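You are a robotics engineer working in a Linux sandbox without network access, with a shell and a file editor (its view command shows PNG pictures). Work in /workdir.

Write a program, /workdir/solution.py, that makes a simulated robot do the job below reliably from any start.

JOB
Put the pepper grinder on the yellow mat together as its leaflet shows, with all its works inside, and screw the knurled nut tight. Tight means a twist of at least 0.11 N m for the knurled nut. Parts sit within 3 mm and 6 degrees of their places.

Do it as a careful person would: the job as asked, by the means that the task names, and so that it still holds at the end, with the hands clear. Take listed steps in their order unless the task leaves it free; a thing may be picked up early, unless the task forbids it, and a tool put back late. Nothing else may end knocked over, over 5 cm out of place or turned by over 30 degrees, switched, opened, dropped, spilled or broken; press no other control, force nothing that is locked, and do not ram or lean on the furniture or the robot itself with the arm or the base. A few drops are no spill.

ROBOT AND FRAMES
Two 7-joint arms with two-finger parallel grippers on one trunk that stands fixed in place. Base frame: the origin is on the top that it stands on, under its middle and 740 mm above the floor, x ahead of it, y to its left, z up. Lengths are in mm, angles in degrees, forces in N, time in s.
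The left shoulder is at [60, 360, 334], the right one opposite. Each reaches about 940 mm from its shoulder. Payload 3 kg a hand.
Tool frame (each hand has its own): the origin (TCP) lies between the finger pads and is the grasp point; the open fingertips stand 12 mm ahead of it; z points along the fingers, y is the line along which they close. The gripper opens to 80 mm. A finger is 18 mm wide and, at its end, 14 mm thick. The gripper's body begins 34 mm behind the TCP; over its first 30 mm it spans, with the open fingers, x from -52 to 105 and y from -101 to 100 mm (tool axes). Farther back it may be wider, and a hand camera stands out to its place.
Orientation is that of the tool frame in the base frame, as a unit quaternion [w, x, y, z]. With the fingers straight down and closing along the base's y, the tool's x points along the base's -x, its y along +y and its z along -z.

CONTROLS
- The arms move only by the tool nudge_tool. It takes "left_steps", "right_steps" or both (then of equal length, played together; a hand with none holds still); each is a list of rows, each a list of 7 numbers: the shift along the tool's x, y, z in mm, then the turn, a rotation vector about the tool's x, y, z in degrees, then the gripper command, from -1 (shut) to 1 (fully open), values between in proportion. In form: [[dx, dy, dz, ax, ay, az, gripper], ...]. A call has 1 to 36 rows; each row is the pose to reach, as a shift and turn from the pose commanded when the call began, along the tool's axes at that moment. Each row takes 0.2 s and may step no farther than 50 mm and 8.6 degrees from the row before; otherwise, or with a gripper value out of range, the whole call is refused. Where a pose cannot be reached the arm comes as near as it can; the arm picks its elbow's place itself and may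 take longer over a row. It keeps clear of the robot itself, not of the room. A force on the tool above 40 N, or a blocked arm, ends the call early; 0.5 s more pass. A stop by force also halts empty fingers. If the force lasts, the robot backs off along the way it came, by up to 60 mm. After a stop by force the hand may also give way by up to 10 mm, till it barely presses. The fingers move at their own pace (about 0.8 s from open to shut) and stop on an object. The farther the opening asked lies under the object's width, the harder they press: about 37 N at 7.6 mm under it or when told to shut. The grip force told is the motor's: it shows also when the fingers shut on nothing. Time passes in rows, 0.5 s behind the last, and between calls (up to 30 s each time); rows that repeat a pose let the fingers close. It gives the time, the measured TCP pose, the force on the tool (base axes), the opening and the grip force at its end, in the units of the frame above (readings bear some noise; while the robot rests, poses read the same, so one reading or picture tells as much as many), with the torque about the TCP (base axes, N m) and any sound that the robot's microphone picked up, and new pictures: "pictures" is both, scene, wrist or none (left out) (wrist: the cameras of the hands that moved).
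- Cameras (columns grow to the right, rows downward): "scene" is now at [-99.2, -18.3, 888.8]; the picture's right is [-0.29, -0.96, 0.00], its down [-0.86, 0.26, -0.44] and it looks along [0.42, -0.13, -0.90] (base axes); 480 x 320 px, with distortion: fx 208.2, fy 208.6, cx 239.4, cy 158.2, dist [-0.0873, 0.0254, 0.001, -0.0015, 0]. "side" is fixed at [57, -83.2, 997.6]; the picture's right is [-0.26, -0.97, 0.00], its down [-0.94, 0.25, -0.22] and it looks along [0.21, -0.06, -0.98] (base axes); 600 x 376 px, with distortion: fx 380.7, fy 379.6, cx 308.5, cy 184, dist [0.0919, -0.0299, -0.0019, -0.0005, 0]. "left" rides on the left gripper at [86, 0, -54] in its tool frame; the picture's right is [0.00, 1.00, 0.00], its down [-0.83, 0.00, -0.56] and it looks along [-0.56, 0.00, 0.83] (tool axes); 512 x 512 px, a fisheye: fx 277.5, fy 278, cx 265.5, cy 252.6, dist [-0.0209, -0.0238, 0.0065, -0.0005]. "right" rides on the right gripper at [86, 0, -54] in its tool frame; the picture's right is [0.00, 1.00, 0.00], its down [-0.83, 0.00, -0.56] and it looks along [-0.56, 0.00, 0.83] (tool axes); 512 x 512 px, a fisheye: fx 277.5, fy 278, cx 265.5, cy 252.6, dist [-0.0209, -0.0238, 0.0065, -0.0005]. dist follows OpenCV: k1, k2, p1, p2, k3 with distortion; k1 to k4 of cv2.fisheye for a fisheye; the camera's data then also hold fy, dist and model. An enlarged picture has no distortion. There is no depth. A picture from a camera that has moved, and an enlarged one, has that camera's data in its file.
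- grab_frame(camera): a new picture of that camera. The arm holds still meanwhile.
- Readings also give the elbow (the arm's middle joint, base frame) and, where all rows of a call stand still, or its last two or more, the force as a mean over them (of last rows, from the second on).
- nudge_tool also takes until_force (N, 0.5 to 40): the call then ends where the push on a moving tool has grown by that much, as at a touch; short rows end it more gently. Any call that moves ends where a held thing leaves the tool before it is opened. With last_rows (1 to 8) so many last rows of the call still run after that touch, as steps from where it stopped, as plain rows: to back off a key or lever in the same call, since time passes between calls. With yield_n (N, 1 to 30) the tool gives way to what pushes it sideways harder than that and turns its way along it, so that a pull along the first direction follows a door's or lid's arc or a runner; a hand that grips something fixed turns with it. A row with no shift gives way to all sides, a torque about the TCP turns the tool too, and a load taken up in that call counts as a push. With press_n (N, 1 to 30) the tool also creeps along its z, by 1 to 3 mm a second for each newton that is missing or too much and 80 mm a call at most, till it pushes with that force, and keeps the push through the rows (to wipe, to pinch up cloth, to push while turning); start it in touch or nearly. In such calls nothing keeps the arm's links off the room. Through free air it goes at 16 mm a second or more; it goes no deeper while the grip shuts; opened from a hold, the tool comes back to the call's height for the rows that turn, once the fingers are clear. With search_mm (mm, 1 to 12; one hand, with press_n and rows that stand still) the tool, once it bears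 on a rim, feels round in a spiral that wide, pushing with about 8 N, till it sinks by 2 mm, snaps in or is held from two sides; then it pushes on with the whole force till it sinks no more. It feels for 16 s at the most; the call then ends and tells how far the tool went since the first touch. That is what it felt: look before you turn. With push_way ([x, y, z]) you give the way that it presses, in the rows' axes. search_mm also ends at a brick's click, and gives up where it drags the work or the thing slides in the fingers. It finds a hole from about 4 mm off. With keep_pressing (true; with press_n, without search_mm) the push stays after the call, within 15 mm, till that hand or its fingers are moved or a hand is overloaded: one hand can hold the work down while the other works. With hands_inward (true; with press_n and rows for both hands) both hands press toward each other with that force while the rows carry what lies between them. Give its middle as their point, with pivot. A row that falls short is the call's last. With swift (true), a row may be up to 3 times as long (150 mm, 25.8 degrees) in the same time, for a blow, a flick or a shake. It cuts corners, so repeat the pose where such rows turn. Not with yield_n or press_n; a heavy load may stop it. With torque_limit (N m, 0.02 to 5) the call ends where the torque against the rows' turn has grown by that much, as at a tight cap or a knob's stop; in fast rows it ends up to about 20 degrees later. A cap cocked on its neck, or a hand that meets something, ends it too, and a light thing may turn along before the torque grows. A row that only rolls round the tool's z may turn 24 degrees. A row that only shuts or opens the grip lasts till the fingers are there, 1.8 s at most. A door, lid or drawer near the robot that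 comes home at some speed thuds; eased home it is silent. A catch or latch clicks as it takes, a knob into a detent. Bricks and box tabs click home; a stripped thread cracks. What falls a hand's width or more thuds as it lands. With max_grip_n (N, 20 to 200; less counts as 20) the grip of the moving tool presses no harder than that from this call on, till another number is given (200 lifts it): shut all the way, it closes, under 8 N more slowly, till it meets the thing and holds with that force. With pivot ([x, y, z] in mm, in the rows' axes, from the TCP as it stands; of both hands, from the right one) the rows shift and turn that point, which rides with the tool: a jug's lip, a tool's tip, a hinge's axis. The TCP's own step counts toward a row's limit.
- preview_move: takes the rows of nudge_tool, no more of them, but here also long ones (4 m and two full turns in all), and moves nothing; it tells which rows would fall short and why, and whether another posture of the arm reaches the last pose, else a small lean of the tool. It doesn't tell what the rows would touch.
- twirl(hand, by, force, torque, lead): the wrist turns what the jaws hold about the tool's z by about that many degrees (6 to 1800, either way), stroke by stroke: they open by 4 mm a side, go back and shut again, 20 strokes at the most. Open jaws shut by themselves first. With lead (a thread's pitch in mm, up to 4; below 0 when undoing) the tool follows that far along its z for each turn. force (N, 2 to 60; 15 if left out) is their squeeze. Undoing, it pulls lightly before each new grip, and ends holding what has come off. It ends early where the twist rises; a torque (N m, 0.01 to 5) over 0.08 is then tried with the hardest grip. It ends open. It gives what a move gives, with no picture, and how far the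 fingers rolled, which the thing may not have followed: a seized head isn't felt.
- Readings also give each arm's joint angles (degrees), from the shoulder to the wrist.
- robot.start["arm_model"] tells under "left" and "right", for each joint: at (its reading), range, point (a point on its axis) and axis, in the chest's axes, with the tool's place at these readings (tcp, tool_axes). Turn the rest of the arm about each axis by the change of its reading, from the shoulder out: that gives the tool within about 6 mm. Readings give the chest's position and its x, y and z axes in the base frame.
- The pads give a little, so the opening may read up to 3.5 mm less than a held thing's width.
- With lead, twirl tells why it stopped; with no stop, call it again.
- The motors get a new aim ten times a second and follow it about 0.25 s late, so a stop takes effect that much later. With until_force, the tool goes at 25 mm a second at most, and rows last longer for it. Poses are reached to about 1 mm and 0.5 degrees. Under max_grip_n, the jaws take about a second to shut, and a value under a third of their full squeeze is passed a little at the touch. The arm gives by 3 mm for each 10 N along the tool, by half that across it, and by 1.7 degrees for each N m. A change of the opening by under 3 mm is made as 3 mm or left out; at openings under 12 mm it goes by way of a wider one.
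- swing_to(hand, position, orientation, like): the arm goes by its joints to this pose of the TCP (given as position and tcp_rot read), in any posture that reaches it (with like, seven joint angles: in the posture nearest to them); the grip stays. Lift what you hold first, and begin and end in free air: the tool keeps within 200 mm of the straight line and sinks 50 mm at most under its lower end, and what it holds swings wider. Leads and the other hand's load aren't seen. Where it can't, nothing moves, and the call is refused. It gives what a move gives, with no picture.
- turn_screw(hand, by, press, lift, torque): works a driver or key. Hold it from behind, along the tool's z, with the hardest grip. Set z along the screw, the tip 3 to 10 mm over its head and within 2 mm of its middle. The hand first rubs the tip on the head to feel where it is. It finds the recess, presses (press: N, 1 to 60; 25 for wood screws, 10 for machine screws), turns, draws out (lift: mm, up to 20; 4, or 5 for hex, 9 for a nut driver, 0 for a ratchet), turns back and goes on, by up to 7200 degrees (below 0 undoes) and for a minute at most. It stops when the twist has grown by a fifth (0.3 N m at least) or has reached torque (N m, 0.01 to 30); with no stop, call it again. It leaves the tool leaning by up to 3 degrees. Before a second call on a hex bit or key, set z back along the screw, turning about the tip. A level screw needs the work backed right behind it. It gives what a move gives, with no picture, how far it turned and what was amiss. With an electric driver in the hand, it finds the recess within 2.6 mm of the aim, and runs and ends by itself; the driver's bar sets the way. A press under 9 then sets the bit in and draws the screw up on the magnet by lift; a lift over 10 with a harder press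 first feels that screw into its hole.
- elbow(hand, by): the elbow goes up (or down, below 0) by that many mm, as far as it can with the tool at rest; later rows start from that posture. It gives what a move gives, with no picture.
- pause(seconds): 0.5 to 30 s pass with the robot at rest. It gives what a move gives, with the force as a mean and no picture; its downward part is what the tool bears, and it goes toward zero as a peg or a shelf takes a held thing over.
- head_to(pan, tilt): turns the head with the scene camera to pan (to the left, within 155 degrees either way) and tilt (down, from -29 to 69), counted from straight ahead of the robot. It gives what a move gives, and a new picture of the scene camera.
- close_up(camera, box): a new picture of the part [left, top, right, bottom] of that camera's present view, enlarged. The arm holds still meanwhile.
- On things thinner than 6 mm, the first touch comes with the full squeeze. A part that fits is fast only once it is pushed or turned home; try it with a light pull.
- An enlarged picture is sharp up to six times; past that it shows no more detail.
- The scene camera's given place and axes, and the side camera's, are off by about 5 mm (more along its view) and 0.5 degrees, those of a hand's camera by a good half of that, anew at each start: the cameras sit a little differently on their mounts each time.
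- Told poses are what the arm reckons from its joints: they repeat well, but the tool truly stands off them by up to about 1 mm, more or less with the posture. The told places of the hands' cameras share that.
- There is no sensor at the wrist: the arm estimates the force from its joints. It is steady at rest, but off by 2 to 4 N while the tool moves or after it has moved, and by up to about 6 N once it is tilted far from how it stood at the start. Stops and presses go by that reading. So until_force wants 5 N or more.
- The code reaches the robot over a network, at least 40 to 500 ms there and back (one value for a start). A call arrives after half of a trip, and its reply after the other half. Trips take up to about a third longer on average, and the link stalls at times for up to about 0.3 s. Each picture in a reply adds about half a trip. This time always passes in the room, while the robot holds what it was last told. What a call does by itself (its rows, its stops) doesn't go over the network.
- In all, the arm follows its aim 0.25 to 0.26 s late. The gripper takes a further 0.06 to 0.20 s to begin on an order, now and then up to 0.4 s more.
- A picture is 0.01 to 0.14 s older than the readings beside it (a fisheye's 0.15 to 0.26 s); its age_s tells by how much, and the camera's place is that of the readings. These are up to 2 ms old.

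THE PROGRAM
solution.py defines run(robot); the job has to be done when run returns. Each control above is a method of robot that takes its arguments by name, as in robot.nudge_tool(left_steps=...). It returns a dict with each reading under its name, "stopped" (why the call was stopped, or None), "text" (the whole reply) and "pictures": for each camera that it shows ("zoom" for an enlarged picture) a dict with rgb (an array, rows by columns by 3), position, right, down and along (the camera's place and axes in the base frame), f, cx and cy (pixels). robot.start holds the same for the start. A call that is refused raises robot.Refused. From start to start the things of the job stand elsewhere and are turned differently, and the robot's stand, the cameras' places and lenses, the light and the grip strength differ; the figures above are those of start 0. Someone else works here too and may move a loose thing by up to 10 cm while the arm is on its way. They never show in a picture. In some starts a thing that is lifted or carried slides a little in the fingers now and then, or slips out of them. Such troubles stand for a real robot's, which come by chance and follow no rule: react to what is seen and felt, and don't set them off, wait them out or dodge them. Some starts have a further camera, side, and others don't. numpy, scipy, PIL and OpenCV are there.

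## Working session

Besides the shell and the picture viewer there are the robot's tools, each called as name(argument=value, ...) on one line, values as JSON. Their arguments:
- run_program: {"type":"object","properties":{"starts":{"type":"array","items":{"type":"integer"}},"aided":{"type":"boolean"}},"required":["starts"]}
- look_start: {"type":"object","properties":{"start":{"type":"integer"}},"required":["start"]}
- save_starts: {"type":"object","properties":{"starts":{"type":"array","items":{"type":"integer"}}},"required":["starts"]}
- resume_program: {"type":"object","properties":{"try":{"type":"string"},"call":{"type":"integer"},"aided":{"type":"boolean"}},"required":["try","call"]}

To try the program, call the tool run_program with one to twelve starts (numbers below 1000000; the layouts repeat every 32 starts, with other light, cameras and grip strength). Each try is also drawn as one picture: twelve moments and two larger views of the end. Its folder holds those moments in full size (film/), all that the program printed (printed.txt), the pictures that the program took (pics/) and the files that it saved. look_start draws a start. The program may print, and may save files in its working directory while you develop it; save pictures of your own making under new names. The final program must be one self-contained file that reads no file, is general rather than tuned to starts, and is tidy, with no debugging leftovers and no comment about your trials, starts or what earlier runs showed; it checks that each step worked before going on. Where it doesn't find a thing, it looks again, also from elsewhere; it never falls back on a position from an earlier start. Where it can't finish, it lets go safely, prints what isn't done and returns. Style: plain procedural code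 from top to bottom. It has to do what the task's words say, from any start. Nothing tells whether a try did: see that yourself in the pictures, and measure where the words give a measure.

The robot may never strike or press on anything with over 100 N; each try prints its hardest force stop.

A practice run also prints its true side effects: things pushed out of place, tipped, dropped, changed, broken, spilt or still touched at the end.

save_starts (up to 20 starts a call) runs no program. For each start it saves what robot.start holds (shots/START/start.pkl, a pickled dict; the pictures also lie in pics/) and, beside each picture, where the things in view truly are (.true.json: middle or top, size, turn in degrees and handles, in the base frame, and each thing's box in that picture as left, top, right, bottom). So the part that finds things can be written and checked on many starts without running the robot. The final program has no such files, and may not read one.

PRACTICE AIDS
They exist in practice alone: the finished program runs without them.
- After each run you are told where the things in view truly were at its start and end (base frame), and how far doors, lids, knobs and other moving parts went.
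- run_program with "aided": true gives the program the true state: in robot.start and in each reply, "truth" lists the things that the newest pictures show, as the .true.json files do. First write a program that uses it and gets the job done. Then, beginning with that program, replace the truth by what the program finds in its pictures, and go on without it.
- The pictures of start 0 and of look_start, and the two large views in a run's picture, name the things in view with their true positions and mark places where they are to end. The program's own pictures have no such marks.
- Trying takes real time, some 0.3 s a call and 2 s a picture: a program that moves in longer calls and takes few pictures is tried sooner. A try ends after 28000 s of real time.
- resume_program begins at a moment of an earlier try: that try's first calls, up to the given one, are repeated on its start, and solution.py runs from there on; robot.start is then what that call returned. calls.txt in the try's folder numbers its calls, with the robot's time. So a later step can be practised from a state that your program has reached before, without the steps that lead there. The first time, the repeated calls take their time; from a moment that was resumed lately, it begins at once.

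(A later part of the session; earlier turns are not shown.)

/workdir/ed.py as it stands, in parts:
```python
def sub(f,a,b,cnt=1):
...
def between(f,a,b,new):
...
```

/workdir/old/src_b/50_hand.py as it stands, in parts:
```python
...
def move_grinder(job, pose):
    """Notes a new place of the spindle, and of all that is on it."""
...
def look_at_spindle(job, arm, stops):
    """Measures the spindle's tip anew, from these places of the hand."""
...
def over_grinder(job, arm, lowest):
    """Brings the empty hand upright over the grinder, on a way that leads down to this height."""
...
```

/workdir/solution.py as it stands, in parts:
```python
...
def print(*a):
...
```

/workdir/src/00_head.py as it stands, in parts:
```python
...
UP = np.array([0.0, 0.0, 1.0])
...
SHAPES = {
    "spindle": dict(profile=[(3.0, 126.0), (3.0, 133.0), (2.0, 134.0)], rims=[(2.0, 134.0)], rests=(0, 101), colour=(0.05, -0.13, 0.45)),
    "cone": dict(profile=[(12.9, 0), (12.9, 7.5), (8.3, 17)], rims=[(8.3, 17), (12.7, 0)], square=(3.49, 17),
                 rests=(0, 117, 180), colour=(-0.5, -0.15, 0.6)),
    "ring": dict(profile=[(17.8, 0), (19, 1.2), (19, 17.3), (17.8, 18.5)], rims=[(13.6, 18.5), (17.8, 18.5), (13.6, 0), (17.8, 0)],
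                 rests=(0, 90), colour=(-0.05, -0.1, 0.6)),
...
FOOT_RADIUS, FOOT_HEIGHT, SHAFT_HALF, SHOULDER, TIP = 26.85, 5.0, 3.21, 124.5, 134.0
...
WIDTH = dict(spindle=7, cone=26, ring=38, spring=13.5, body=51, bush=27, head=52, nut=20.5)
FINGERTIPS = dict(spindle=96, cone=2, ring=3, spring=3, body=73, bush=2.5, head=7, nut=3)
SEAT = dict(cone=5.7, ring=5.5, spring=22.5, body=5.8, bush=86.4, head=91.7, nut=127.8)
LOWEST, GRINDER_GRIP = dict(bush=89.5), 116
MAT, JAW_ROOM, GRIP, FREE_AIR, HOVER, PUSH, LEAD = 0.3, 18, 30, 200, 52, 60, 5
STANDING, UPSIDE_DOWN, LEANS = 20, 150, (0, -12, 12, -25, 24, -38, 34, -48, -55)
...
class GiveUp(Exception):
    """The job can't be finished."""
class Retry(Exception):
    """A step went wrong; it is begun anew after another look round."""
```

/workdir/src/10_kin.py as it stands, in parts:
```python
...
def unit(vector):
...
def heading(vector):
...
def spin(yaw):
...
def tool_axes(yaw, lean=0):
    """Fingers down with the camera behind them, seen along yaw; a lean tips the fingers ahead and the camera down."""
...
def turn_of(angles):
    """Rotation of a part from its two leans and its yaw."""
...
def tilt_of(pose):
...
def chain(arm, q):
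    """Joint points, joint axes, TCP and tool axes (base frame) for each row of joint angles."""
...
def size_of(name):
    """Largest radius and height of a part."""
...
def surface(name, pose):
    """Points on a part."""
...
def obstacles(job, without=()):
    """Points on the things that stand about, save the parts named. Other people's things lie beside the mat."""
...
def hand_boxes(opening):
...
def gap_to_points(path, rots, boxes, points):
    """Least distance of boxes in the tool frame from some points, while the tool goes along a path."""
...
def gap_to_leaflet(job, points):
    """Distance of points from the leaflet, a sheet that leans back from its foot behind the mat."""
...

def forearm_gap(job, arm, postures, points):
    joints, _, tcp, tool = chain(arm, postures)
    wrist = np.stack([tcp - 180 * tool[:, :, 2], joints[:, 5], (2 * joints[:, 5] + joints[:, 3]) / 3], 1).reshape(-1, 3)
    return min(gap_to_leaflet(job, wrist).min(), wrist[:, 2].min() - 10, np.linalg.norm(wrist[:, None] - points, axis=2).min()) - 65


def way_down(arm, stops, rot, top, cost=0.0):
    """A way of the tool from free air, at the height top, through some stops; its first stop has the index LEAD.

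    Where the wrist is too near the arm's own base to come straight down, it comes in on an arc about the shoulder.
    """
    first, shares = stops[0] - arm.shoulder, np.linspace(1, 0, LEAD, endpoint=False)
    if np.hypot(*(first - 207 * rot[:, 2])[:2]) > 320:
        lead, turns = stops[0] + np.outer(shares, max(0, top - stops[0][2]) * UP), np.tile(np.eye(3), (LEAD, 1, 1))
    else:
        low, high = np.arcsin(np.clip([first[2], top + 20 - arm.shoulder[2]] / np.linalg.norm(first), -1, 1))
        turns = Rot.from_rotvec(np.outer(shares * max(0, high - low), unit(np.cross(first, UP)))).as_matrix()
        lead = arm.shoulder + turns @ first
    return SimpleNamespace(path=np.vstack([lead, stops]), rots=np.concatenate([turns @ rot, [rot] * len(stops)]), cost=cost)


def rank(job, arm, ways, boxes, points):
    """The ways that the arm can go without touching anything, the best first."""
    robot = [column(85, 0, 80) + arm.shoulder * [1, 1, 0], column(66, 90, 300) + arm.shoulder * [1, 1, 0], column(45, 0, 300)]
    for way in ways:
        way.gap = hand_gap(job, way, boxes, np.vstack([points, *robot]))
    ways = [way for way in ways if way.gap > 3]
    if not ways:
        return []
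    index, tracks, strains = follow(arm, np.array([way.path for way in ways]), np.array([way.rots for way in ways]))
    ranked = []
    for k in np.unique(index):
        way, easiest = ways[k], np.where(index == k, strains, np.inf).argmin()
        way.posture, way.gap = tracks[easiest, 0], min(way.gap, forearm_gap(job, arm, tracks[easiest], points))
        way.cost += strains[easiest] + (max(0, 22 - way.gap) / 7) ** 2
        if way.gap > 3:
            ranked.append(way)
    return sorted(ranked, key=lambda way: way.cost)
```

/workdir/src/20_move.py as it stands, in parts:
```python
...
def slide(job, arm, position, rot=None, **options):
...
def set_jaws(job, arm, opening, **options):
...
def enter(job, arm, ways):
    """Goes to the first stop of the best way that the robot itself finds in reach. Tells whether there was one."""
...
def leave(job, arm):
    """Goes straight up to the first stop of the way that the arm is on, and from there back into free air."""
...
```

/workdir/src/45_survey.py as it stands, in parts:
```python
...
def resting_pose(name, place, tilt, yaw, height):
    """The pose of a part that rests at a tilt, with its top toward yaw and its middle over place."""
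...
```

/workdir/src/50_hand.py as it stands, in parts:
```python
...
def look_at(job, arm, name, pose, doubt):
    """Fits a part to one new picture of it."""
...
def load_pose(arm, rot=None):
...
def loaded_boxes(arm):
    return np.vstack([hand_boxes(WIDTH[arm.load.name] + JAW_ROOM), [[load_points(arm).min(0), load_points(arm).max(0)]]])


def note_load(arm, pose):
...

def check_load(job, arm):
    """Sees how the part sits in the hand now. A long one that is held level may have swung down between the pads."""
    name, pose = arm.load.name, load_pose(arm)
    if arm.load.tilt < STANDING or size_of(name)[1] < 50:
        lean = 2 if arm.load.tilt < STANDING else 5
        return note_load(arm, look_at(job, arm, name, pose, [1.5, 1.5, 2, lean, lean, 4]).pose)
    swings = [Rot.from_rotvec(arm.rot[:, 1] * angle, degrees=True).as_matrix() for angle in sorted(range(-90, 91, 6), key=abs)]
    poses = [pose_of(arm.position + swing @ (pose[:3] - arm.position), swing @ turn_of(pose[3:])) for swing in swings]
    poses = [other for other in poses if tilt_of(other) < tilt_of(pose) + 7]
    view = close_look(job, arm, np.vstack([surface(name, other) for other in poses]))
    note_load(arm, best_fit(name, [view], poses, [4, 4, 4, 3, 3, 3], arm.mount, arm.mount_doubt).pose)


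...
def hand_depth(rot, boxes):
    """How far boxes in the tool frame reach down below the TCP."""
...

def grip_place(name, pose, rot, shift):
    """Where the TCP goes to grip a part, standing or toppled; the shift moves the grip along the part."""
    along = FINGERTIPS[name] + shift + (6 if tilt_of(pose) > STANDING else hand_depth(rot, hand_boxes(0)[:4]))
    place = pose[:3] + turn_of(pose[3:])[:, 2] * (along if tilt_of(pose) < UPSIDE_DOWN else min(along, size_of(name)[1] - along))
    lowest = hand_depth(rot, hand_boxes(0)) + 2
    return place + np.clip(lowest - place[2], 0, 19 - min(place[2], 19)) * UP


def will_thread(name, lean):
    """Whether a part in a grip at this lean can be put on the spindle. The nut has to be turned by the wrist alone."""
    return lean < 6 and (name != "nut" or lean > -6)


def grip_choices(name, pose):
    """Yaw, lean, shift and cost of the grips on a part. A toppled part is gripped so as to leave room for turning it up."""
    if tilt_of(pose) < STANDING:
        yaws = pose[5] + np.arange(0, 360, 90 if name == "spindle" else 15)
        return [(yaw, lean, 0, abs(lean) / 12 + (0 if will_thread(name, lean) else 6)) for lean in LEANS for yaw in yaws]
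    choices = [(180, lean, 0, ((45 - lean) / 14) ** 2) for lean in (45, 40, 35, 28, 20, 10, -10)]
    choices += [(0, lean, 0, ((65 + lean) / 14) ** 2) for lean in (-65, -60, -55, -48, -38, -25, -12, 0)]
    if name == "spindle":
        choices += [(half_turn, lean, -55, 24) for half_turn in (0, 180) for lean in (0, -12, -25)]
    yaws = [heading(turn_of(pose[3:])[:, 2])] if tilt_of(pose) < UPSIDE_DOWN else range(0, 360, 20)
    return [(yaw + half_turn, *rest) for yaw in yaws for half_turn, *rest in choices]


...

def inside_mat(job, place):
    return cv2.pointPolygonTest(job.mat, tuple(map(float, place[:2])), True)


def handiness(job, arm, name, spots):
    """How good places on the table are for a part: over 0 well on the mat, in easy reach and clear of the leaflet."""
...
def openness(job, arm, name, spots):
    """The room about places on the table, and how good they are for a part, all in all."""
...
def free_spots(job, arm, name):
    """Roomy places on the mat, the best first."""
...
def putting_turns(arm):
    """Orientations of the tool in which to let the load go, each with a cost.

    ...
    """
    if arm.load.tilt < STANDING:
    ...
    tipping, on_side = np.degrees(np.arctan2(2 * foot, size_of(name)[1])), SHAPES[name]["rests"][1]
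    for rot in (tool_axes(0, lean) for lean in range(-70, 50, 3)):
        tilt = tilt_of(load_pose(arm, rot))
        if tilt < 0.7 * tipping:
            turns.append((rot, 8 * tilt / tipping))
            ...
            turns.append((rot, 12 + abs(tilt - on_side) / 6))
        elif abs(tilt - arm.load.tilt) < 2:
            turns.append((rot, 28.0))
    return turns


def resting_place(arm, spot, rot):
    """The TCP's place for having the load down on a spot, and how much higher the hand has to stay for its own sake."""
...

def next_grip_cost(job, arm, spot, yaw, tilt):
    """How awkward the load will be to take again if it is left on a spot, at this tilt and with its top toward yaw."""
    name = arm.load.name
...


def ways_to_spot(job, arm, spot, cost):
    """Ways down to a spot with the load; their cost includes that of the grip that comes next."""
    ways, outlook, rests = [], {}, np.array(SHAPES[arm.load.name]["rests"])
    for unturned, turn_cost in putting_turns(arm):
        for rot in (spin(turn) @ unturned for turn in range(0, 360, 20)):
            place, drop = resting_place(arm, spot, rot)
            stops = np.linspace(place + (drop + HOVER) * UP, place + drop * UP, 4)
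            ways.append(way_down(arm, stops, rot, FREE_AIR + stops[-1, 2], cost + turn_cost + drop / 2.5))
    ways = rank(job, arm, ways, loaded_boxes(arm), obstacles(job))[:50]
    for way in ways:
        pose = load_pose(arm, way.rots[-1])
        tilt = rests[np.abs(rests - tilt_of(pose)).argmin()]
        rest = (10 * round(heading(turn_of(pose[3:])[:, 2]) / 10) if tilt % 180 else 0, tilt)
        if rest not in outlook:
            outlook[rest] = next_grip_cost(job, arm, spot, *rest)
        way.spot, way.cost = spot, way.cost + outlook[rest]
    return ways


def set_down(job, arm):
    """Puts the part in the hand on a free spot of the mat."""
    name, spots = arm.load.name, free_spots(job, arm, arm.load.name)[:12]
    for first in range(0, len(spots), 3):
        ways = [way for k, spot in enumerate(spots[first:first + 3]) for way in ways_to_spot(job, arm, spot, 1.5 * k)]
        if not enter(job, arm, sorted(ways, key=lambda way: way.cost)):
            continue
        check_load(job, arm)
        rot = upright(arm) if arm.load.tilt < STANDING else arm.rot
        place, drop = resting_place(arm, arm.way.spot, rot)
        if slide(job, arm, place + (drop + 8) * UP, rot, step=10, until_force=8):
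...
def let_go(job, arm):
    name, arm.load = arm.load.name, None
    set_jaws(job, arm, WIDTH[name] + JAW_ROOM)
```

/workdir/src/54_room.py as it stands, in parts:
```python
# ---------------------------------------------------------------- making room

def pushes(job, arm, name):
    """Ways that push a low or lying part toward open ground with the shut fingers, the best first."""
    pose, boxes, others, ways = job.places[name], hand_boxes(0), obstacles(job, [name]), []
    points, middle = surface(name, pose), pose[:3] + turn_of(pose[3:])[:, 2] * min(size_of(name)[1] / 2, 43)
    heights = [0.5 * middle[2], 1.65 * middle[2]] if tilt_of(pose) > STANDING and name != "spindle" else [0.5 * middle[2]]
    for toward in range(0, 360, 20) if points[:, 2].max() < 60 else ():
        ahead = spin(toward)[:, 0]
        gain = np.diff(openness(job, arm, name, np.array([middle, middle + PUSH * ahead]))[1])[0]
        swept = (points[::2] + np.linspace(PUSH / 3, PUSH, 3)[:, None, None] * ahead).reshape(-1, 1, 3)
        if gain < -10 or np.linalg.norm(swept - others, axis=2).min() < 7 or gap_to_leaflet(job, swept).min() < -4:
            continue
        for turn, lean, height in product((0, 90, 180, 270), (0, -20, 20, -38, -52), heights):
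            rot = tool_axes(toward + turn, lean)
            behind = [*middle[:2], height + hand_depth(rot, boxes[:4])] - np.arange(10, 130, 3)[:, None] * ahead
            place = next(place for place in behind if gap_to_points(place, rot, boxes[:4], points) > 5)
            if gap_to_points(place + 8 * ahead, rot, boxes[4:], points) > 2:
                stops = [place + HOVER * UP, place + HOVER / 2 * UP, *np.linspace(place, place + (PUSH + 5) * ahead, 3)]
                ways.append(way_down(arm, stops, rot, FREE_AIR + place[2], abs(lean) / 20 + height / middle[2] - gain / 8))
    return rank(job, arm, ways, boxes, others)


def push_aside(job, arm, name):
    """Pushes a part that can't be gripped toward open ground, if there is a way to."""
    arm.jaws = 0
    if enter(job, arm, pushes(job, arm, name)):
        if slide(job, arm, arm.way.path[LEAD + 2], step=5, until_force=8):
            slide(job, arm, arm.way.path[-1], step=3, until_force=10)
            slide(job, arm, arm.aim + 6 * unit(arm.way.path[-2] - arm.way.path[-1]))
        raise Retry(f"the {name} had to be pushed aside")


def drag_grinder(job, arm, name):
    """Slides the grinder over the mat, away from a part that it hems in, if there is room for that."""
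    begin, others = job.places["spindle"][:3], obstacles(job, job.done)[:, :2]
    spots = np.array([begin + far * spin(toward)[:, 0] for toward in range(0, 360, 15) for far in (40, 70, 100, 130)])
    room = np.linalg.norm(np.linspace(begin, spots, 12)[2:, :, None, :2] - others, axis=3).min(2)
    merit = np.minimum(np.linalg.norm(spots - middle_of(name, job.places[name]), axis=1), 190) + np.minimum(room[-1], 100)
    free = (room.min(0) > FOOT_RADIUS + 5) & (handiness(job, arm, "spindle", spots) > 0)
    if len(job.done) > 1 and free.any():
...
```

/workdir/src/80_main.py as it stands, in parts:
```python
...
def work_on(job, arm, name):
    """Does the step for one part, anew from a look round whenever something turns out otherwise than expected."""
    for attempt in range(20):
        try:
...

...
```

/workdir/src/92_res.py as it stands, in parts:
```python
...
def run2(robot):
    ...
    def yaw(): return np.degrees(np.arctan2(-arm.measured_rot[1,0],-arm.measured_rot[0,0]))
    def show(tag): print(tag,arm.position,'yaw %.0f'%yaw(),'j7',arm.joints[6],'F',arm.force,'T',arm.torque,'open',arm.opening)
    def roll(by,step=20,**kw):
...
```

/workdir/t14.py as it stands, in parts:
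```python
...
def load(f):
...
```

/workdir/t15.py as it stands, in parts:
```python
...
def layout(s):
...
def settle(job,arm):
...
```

View /workdir/m.png

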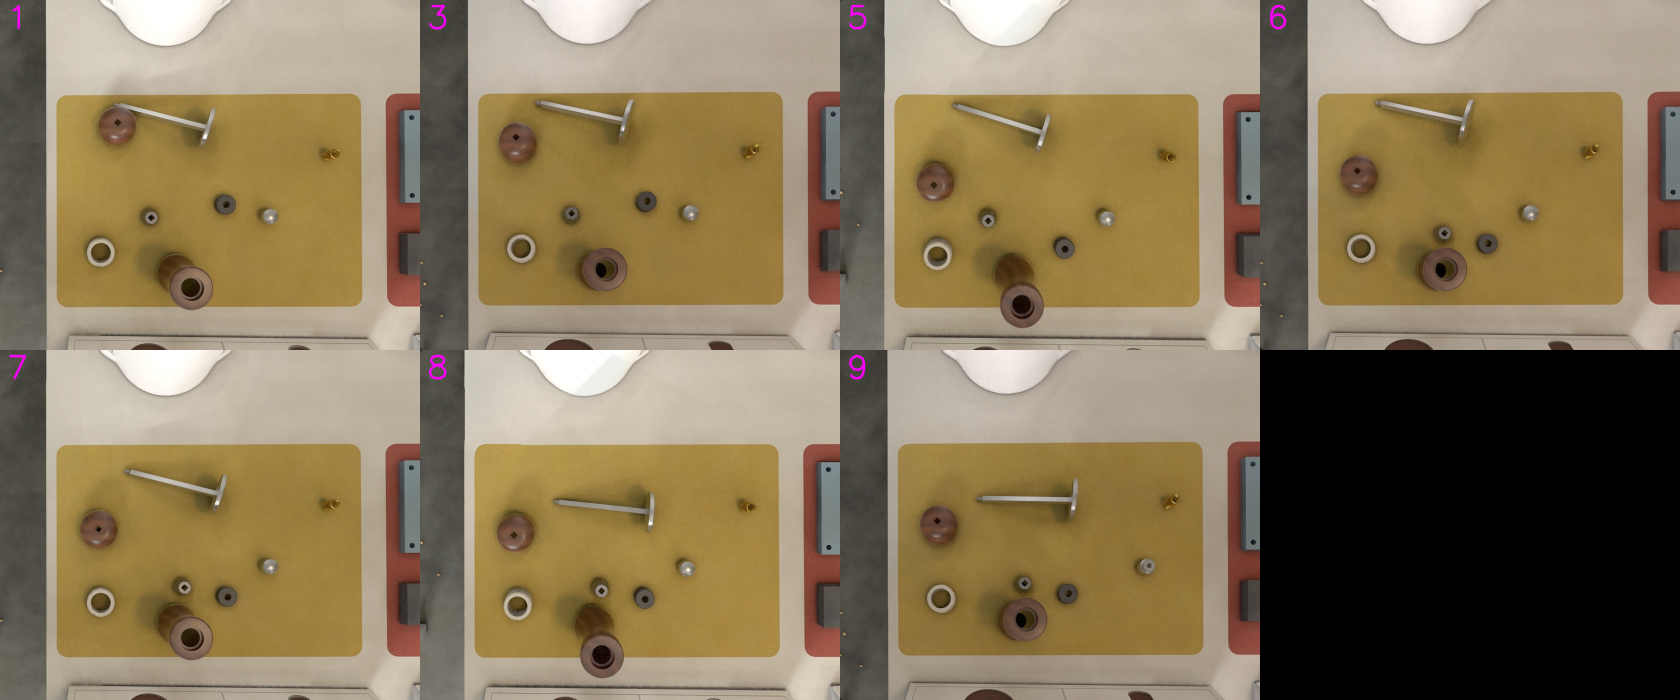

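```bash
cd /workdir && cp -r src old/src_e && python3 - <<'E'
from ed import *
sub('00_head.py','SEAT = dict(','''# For gripping a lying part by its end faces: their distance, and how far above its axis to grip.
END_FACES = dict(spindle=(5, 22), ring=(18.5, 13), bush=(11.4, 8), head=(36.2, 12), nut=(17.2, 4))
SEAT = dict(''')
between('10_kin.py','def forearm_gap','def way_down','''def forearm(arm, postures):
    """Points in the middle of the wrist and the forearm."""
    joints, _, tcp, tool = chain(arm, postures)
    return np.stack([tcp - 180 * tool[:, :, 2], joints[:, 5], (2 * joints[:, 5] + joints[:, 3]) / 3], 1).reshape(-1, 3)


def forearm_gap(job, way, points):
    nearest = np.linalg.norm(way.forearm[:, None] - points, axis=2).min()
    return min(gap_to_leaflet(job, way.forearm).min(), way.forearm[:, 2].min() - 10, nearest) - 65


def is_in_way(job, way, name, pose, margin):
    points = surface(name, pose)
    return min(gap_to_points(way.path, way.rots, way.boxes, points), np.linalg.norm(way.forearm[:, None] - points, axis=2).min() - 65) < margin


''')
sub('10_kin.py','''        way.posture, way.gap = tracks[easiest, 0], min(way.gap, forearm_gap(job, arm, tracks[easiest], points))
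''','''        way.posture, way.forearm, way.boxes = tracks[easiest, 0], forearm(arm, tracks[easiest]), boxes
        way.gap = min(way.gap, forearm_gap(job, way, points))
''')
sub('50_hand.py','hand_boxes(WIDTH[arm.load.name] + JAW_ROOM), [[','hand_boxes(arm.load.opening), [[')
between('50_hand.py','def grip_place','def will_thread','''def make_grip(rot, along, width, cost, lift=0):
    """A grip at a point along a part's axis, or by lift off it; up is the most upright direction that the pads have."""
    return SimpleNamespace(rot=rot, along=along, width=width, cost=cost, lift=lift, up=unit(UP - rot[2, 1] * rot[:, 1]))


def grip_place(pose, grip):
    """Where the TCP goes for a grip, and how far the pads then reach down past the point that they are to grip."""
    point = pose[:3] + turn_of(pose[3:])[:, 2] * grip.along + grip.lift * grip.up
    short = max(0, hand_depth(grip.rot, hand_boxes(grip.width + JAW_ROOM)) + 2 - point[2]) / grip.up[2]
    return point + short * grip.up, np.abs(grip.up @ grip.rot) @ [9, 0, 12] - short


''')
between('50_hand.py','def grip_choices','def inside_mat','''def standing_grips(name, pose):
    choices = []
    for lean, yaw in product(LEANS, pose[5] + np.arange(0, 360, 90 if name == "spindle" else 15)):
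        rot, cost = tool_axes(yaw, lean), abs(lean) / 12 + (0 if will_thread(name, lean) else 6)
        choices.append(make_grip(rot, FINGERTIPS[name] + hand_depth(rot, hand_boxes(0)[:4]), WIDTH[name], cost))
    return choices


def toppled_grips(name, pose):
    """The best of these lean far toward the part's top, which leaves room for turning it up; the worst only serve to move it."""
    axis, along = turn_of(pose[3:])[:, 2], FINGERTIPS[name] + 6
    leans = [(180, lean, ((45 - lean) / 14) ** 2) for lean in (45, 40, 35, 28, 20, 10, -10, -25, -40)]
    leans += [(0, lean, ((65 + lean) / 14) ** 2) for lean in (-65, -60, -55, -48, -38, -25, -12, 0, 15, 30)]
    if tilt_of(pose) > UPSIDE_DOWN:
        along, yaws = min(along, size_of(name)[1] - along), range(0, 360, 20)
        return [make_grip(tool_axes(yaw, lean), along, WIDTH[name], cost) for yaw in yaws for _, lean, cost in leans if cost < 25]
    choices = []
    for (half_turn, lean, cost), roll in product(leans, (0, -12, 12, -24, 24)):
        rot = Rot.from_rotvec(roll * axis, degrees=True).as_matrix() @ tool_axes(heading(axis) + half_turn, lean)
        choices.append(make_grip(rot, along, WIDTH[name], min(cost, 22) + abs(roll) / 4))
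        if name == "spindle" and cost > 5:
            choices.append(make_grip(rot, 47, WIDTH[name], 21 + abs(roll) / 4))
    for quarter_turn, lean in product((90, -90), LEANS if name in END_FACES else ()):
        rot = spin(heading(axis)) @ turn_of([0, tilt_of(pose) - 90, 0]) @ tool_axes(quarter_turn, lean)
        length, lift = END_FACES[name]
        choices.append(make_grip(rot, length / 2, length, 25 + abs(lean) / 20, lift))
    return choices


def grips(job, arm, name, without=(), worst=np.inf):
    """Ways down to a part on the table, the best first."""
    pose, by_width, others = job.places[name], {}, obstacles(job, [name, *without])
    for grip in (standing_grips if tilt_of(pose) < STANDING else toppled_grips)(name, pose):
        place, hold = grip_place(pose, grip)
        boxes = hand_boxes(grip.width + JAW_ROOM)
        if grip.cost < worst and hold > 3.5 and gap_to_points(place, grip.rot, boxes, surface(name, pose)) > 1:
            way = way_down(arm, np.linspace(place + HOVER * grip.up, place, 4), grip.rot, FREE_AIR + place[2], grip.cost)
            way.grip = grip
            by_width.setdefault(grip.width, []).append(way)
    return best_first(way for width, ways in by_width.items() for way in rank(job, arm, ways, hand_boxes(width + JAW_ROOM), others))


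def take(job, arm, name):
    """Grips a part on the table and lifts it into free air. Tells whether there was a way to it."""
    arm.jaws = WIDTH[name] + JAW_ROOM
    if not enter(job, arm, grips(job, arm, name)):
        return False
    seen = look_at(job, arm, name, job.places[name], [3, 3, 0.5, 0.01, 0.01, 5])
    if seen.found[0] < 0.3:
        raise Retry(f"the {name} is not where it was")
    job.places[name], grip = seen.pose, arm.way.grip
    place, arm.jaws = grip_place(seen.pose, grip)[0], grip.width + JAW_ROOM
    slide(job, arm, place + 0.8 * HOVER * grip.up)
    if not slide(job, arm, place, step=5, until_force=8):
        raise Retry(f"the fingers met something on the way to the {name}")
    set_jaws(job, arm, 0, max_grip_n=GRIP)
    if abs(arm.opening - grip.width + 1) > 4 or arm.opening < 1:
        set_jaws(job, arm, grip.width + JAW_ROOM)
        raise Retry(f"the fingers didn't shut on the {name}")
    pose = job.places.pop(name)
    pose[:3] += arm.rot[:, 1] * np.dot(arm.position - place, arm.rot[:, 1])
    arm.load = SimpleNamespace(name=name, width=arm.opening, opening=grip.width + JAW_ROOM, tilt=tilt_of(pose))
    note_load(arm, pose)
    leave(job, arm)
    check_load(job, arm)
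    return True


''')
sub('10_kin.py','''    return sorted(ranked, key=lambda way: way.cost)''','''    return best_first(ranked)''')
sub('10_kin.py','def rank(','''def best_first(ways):
    return sorted(ways, key=lambda way: way.cost)


def rank(''')
sub('50_hand.py','''    for rot in (tool_axes(0, lean) for lean in range(-70, 50, 3)):
        tilt = tilt_of(load_pose(arm, rot))
''','''    for lean in range(-69, 50, 3):
        rot = tool_axes(0, lean)
        tilt = tilt_of(load_pose(arm, rot))
''')
sub('50_hand.py','''        elif abs(tilt - arm.load.tilt) < 2:
            turns.append((rot, 28.0))
''','''        elif abs(tilt - arm.load.tilt) < 2 or (abs(arm.load.rot[1, 2]) > 0.9 and lean % 24 == 0):
            turns.append((rot, 28.0))
''')
between('50_hand.py','def next_grip_cost','def ways_to_spot','''def next_grip_cost(job, arm, name, pose, worst):
    """How awkward a part will be to take once it is in this pose; 40 if there is no grip better than worst."""
    later = SimpleNamespace(**{**vars(job), "places": {**job.places, name: pose}})
    return min([way.cost for way in grips(later, arm, name, worst=worst)] + [40])


''')
between('50_hand.py','def ways_to_spot','        check_load(job, arm)\n        rot = upright','''def ways_to_spot(job, arm, spot, cost):
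    """Ways down to a spot with the load; their cost includes that of the grip that comes next."""
    name, ways, outlook = arm.load.name, [], {}
    for unturned, turn_cost in putting_turns(arm):
        for rot in (spin(turn) @ unturned for turn in range(0, 360, 20)):
            place, drop = resting_place(arm, spot, rot)
            stops = np.linspace(place + (drop + HOVER) * UP, place + drop * UP, 4)
            ways.append(way_down(arm, stops, rot, FREE_AIR + stops[-1, 2], cost + turn_cost + drop / 2.5))
    ways = rank(job, arm, ways, loaded_boxes(arm), obstacles(job))[:50]
    for way in ways:
        pose = load_pose(arm, way.rots[-1])
        tilt = min(SHAPES[name]["rests"], key=lambda rest: abs(rest - tilt_of(pose)))
        yaw = 10 * round(heading(turn_of(pose[3:])[:, 2]) / 10) if tilt % 180 else 0
        if (tilt, yaw) not in outlook:
            final = name == "spindle" and tilt == 0
            outlook[tilt, yaw] = 0 if final else next_grip_cost(job, arm, name, resting_pose(name, spot, tilt, yaw, 0), 9)
        way.spot, way.cost = spot, way.cost + outlook[tilt, yaw]
    return ways


def set_down(job, arm, blocked_way=None):
    """Puts the part in the hand on a free spot of the mat, and out of a way that it blocked."""
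    name, spots = arm.load.name, free_spots(job, arm, arm.load.name)
    spots.sort(key=lambda spot: blocked_way is not None and is_in_way(job, blocked_way, name, np.append(spot, [0, 0, 0]), 12))
    for first in range(0, min(12, len(spots)), 3):
        ways = best_first(way for k, spot in enumerate(spots[first:first + 3]) for way in ways_to_spot(job, arm, spot, 1.5 * k))
        if not enter(job, arm, ways):
            continue
''')
sub('50_hand.py','''    name, arm.load = arm.load.name, None
    set_jaws(job, arm, WIDTH[name] + JAW_ROOM)''','''    opening, arm.load = arm.load.opening, None
    set_jaws(job, arm, opening)''')
open('src/54_room.py','w').write('''# ---------------------------------------------------------------- making room

def pushes(job, arm, name, without=()):
    """Ways that push a low or lying part toward open ground with the shut fingers, the best first."""
    pose, boxes, others, ways = job.places[name], hand_boxes(0), obstacles(job, [name, *without]), []
    points, middle = surface(name, pose), pose[:3] + turn_of(pose[3:])[:, 2] * min(size_of(name)[1] / 2, 43)
    heights = [0.5 * middle[2], 1.65 * middle[2]] if tilt_of(pose) > STANDING and name != "spindle" else [0.5 * middle[2]]
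    for toward in range(0, 360, 20) if points[:, 2].max() < 60 else ():
        ahead = spin(toward)[:, 0]
        gain = np.diff(openness(job, arm, name, np.array([middle, middle + PUSH * ahead]))[1])[0]
        swept = (points[::2] + np.linspace(PUSH / 3, PUSH, 3)[:, None, None] * ahead).reshape(-1, 1, 3)
        stays_on = inside_mat(job, middle + PUSH * ahead) > min(30, inside_mat(job, middle))
        if not stays_on or np.linalg.norm(swept - others, axis=2).min() < 7 or gap_to_leaflet(job, swept).min() < -4:
            continue
        outlook = next_grip_cost(job, arm, name, pose + np.append(0.8 * PUSH * ahead, [0, 0, 0]), np.inf)
        for turn, lean, height in product((0, 90, 180, 270), (0, -20, 20, -38, -52), heights):
            rot = tool_axes(toward + turn, lean)
            behind = [*middle[:2], height + hand_depth(rot, boxes[:4])] - np.arange(10, 130, 3)[:, None] * ahead
            place = next(place for place in behind if gap_to_points(place, rot, boxes[:4], points) > 5)
            if gap_to_points(place + 8 * ahead, rot, boxes[4:], points) > 2:
                stops = [place + HOVER * UP, place + HOVER / 2 * UP, *np.linspace(place, place + (PUSH + 8) * ahead, 3)]
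                cost = abs(lean) / 20 + height / middle[2] - gain / 8 + outlook / 2
                ways.append(way_down(arm, stops, rot, FREE_AIR + place[2], cost))
                ways[-1].frees = outlook < 40
    return rank(job, arm, ways, boxes, others)


def push_aside(job, arm, name, ways):
    """Pushes a part along the best of these ways, if one is in reach."""
    arm.jaws = 0
    if enter(job, arm, ways):
        if slide(job, arm, arm.way.path[LEAD + 2], step=5, until_force=8):
            slide(job, arm, arm.way.path[-1], step=3, until_force=10)
            slide(job, arm, arm.aim + 6 * unit(arm.way.path[-2] - arm.way.path[-1]))
        raise Retry(f"the {name} had to be pushed aside")


def drag_grinder(job, arm, way):
    """Slides the grinder over the mat and out of a way that it blocks, if there is room for that."""
    begin, others = job.places["spindle"][:3], obstacles(job, job.done)[:, :2]
    spots = np.array([begin + far * spin(toward)[:, 0] for toward in range(0, 360, 15) for far in (30, 50, 70, 100, 130)])
    room = np.linalg.norm(np.linspace(begin, spots, 12)[2:, :, None, :2] - others, axis=3).min(2)
    blocks = [any(is_in_way(job, way, name, np.append(spot + SEAT.get(name, 0) * UP, [0, 0, 0]), 10) for name in job.done) for spot in spots]
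    merit = np.minimum(room[-1], 120) - np.linalg.norm(spots - begin, axis=1) / 5
    free = (room.min(0) > FOOT_RADIUS + 3) & (handiness(job, arm, "spindle", spots) > 0) & ~np.array(blocks)
    if free.any():
        over_grinder(job, arm, GRINDER_GRIP)
        look_at_spindle(job, arm, arm.way.path[LEAD:LEAD + 2])
        if slide(job, arm, job.places["spindle"][:3] + GRINDER_GRIP * UP, step=4, until_force=8):
            set_jaws(job, arm, 0, max_grip_n=GRIP)
            slide(job, arm, spots[free][merit[free].argmax()] + GRINDER_GRIP * UP, step=4, until_force=12)
            set_jaws(job, arm, 80)
        raise Retry("the grinder had to make way")


def unblock(job, arm, name, plan):
    """Of the ways to a part that a plan finds with nothing about, takes the least blocked one and moves something out of it."""
    others, grinder = [other for other in job.places if other != name], job.done if len(job.done) > 1 else []
    ways, stuck = plan(job, arm, name, others), set()
    for way in ways:
        blockers = [other for other in others if is_in_way(job, way, other, job.places[other], 3.5)]
        way.blockers = sorted({"grinder" if other in grinder else other for other in blockers})
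        way.cost += 10 * len(way.blockers)
    for way, blocker in [(way, blocker) for way in best_first(ways)[:20] for blocker in way.blockers]:
        if blocker == "grinder":
            drag_grinder(job, arm, way)
        elif blocker not in stuck and take(job, arm, blocker):
            set_down(job, arm, way)
            raise Retry(f"the {blocker} had to make way")
        elif blocker not in stuck:
            push_aside(job, arm, blocker, [push for push in pushes(job, arm, blocker) if push.frees])
            stuck.add(blocker)


def clear_way_to(job, arm, name):
    """Does something about a part that can't be gripped. Whatever is done, the step is begun anew."""
    ways = pushes(job, arm, name)
    push_aside(job, arm, name, [way for way in ways if way.frees])
    unblock(job, arm, name, grips)
    push_aside(job, arm, name, ways)
    unblock(job, arm, name, pushes)
    raise GiveUp(f"the {name} is out of reach")


''')
sub('80_main.py','range(20)','range(25)')
E
cat > t17.py <<'E'
from t15 import *
import dev
rng=np.random.default_rng(int(sys.argv[1])); tally={}
base={}
for s in range(16):
    job,arm=layout(s); settle(job,arm); base[s]=dict(job.places)
class Did(Exception): pass
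def _enter(job,arm,ways):
    if ways: raise Did('push' if hasattr(ways[0],'frees') else 'take' if hasattr(ways[0],'grip') else 'drag', getattr(ways[0],'frees',''))
    return False
dev.enter=_enter
for it in range(int(sys.argv[2])):
    s=rng.integers(16); job,arm=layout(s); job.places={k:v.copy() for k,v in base[s].items()}
    name=str(rng.choice(list(SHAPES))); order=list(SHAPES); job.done=order[:max(1,order.index(name))]; move_grinder(job,job.places['spindle'])
    origin=job.places.pop(name)[:2]; sp=base[s]['spindle'][:2]
    if name=='spindle': origin=np.array([230,-300.])
    tilt=rng.choice(SHAPES[name]['rests'][:1]+SHAPES[name]['rests'][1:2]*3+SHAPES[name]['rests'][2:])
    for _ in range(200):
        place=origin+(sp-origin)*rng.choice([0,0,rng.uniform()])+rng.normal(0,55,2)
        pose=resting_pose(name,place,tilt,rng.uniform(0,360),0); pts=surface(name,pose)
        if np.linalg.norm(pts[:,None]-obstacles(job),axis=2).min()>5 and gap_to_leaflet(job,pts).min()>-3 and place[1]>job.mat[:,1].min()-10 and np.linalg.norm(pts[:,:2]-arm.shoulder[:2],axis=1).min()>88 and all(np.linalg.norm(place-p[:2])>size_of(n)[0] for n,p in job.places.items()): break
    job.places[name]=pose; t0=time.time(); w=grips(job,arm,name)
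    if w: res='good' if tilt==0 or w[0].grip.cost<9 else 'poor'
    else:
        try: clear_way_to(job,arm,name)
        except Did as e: res=' '.join(map(str,e.args))
        except GiveUp: res='DEAD'
        print(s,res,name,tilt,place.round(),'mat y %.0f'%(place[1]-job.mat[:,1].mean()),'yaw %.0f'%heading(turn_of(pose[3:])[:,2]),'spindle',(sp-place).round(),'leaf %.0f'%gap_to_leaflet(job,pts).min(),'%.0fs'%(time.time()-t0),flush=True)
    tally[(bool(tilt>0),res)]=tally.get((bool(tilt>0),res),0)+1
print(tally)
E
(python3 t17.py 1 110 > /tmp/a1.txt 2>&1 & python3 t17.py 2 110 > /tmp/a2.txt 2>&1; wait); cat /tmp/a1.txt /tmp/a2.txt | grep -v 'push True'
```

```text
3 drag  nut 90 [ 407. -353.] mat y -156 yaw -121 spindle [35. 32.] leaf 98 2s
10 take  cone 117 [ 447. -138.] mat y 59 yaw -158 spindle [-45.  19.] leaf 45 1s
5 take  spring 90 [ 232. -404.] mat y -207 yaw 42 spindle [222. 171.] leaf 243 2s
8 take  spring 90 [ 285. -437.] mat y 60 yaw -158 spindle [  67. -199.] leaf 210 3s
7 drag  spring 90 [ 482. -116.] mat y 81 yaw -60 spindle [-29.  33.] leaf 43 2s
8 take  cone 117 [ 414. -475.] mat y 22 yaw -144 spindle [ -62. -161.] leaf 95 2s
5 take  spring 90 [ 222. -315.] mat y -118 yaw -172 spindle [232.  82.] leaf 254 3s
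13 DEAD nut 180 [ 453. -278.] mat y 119 yaw -90 spindle [-39.  30.] leaf 63 20s
3 drag  spring 90 [ 405. -293.] mat y -96 yaw -134 spindle [ 37. -28.] leaf 100 3s
1 take  cone 117 [ 167. -227.] mat y -30 yaw -134 spindle [285.   9.] leaf 319 4s
9 take  cone 117 [ 379. -100.] mat y 97 yaw -170 spindle [ 33. -56.] leaf 134 3s
```

```bash
cd /workdir && ls src && wc -l src/*.py && tail -5 /tmp/a1.txt /tmp/a2.txt | cut -c1-300; cat mk.sh
```

```text
00_head.py
10_kin.py
20_move.py
30_fit.py
40_find.py
45_survey.py
50_hand.py
54_room.py
55_thread.py
60_nut.py
80_main.py
85_dbg.txt
86_stub.txt
90_test.py
91_creep.py
92_head.txt
92_res.py
93_res.py
94_head.txt
95_x.txt
96_data.txt
   67 src/00_head.py
  226 src/10_kin.py
  154 src/20_move.py
  192 src/30_fit.py
   83 src/40_find.py
  215 src/45_survey.py
  247 src/50_hand.py
   84 src/54_room.py
  130 src/55_thread.py
  109 src/60_nut.py
   90 src/80_main.py
   30 src/90_test.py
   24 src/91_creep.py
   40 src/92_res.py
   33 src/93_res.py
 1724 total
#!/bin/bash
cat src/[0-8]*.py src/85_dbg.txt "$@" > solution.py; python3 -m pyflakes solution.py 2>/dev/null | head; python3 -c "import ast;ast.parse(open('solution.py').read())"tail: option used in invalid context -- 5
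```

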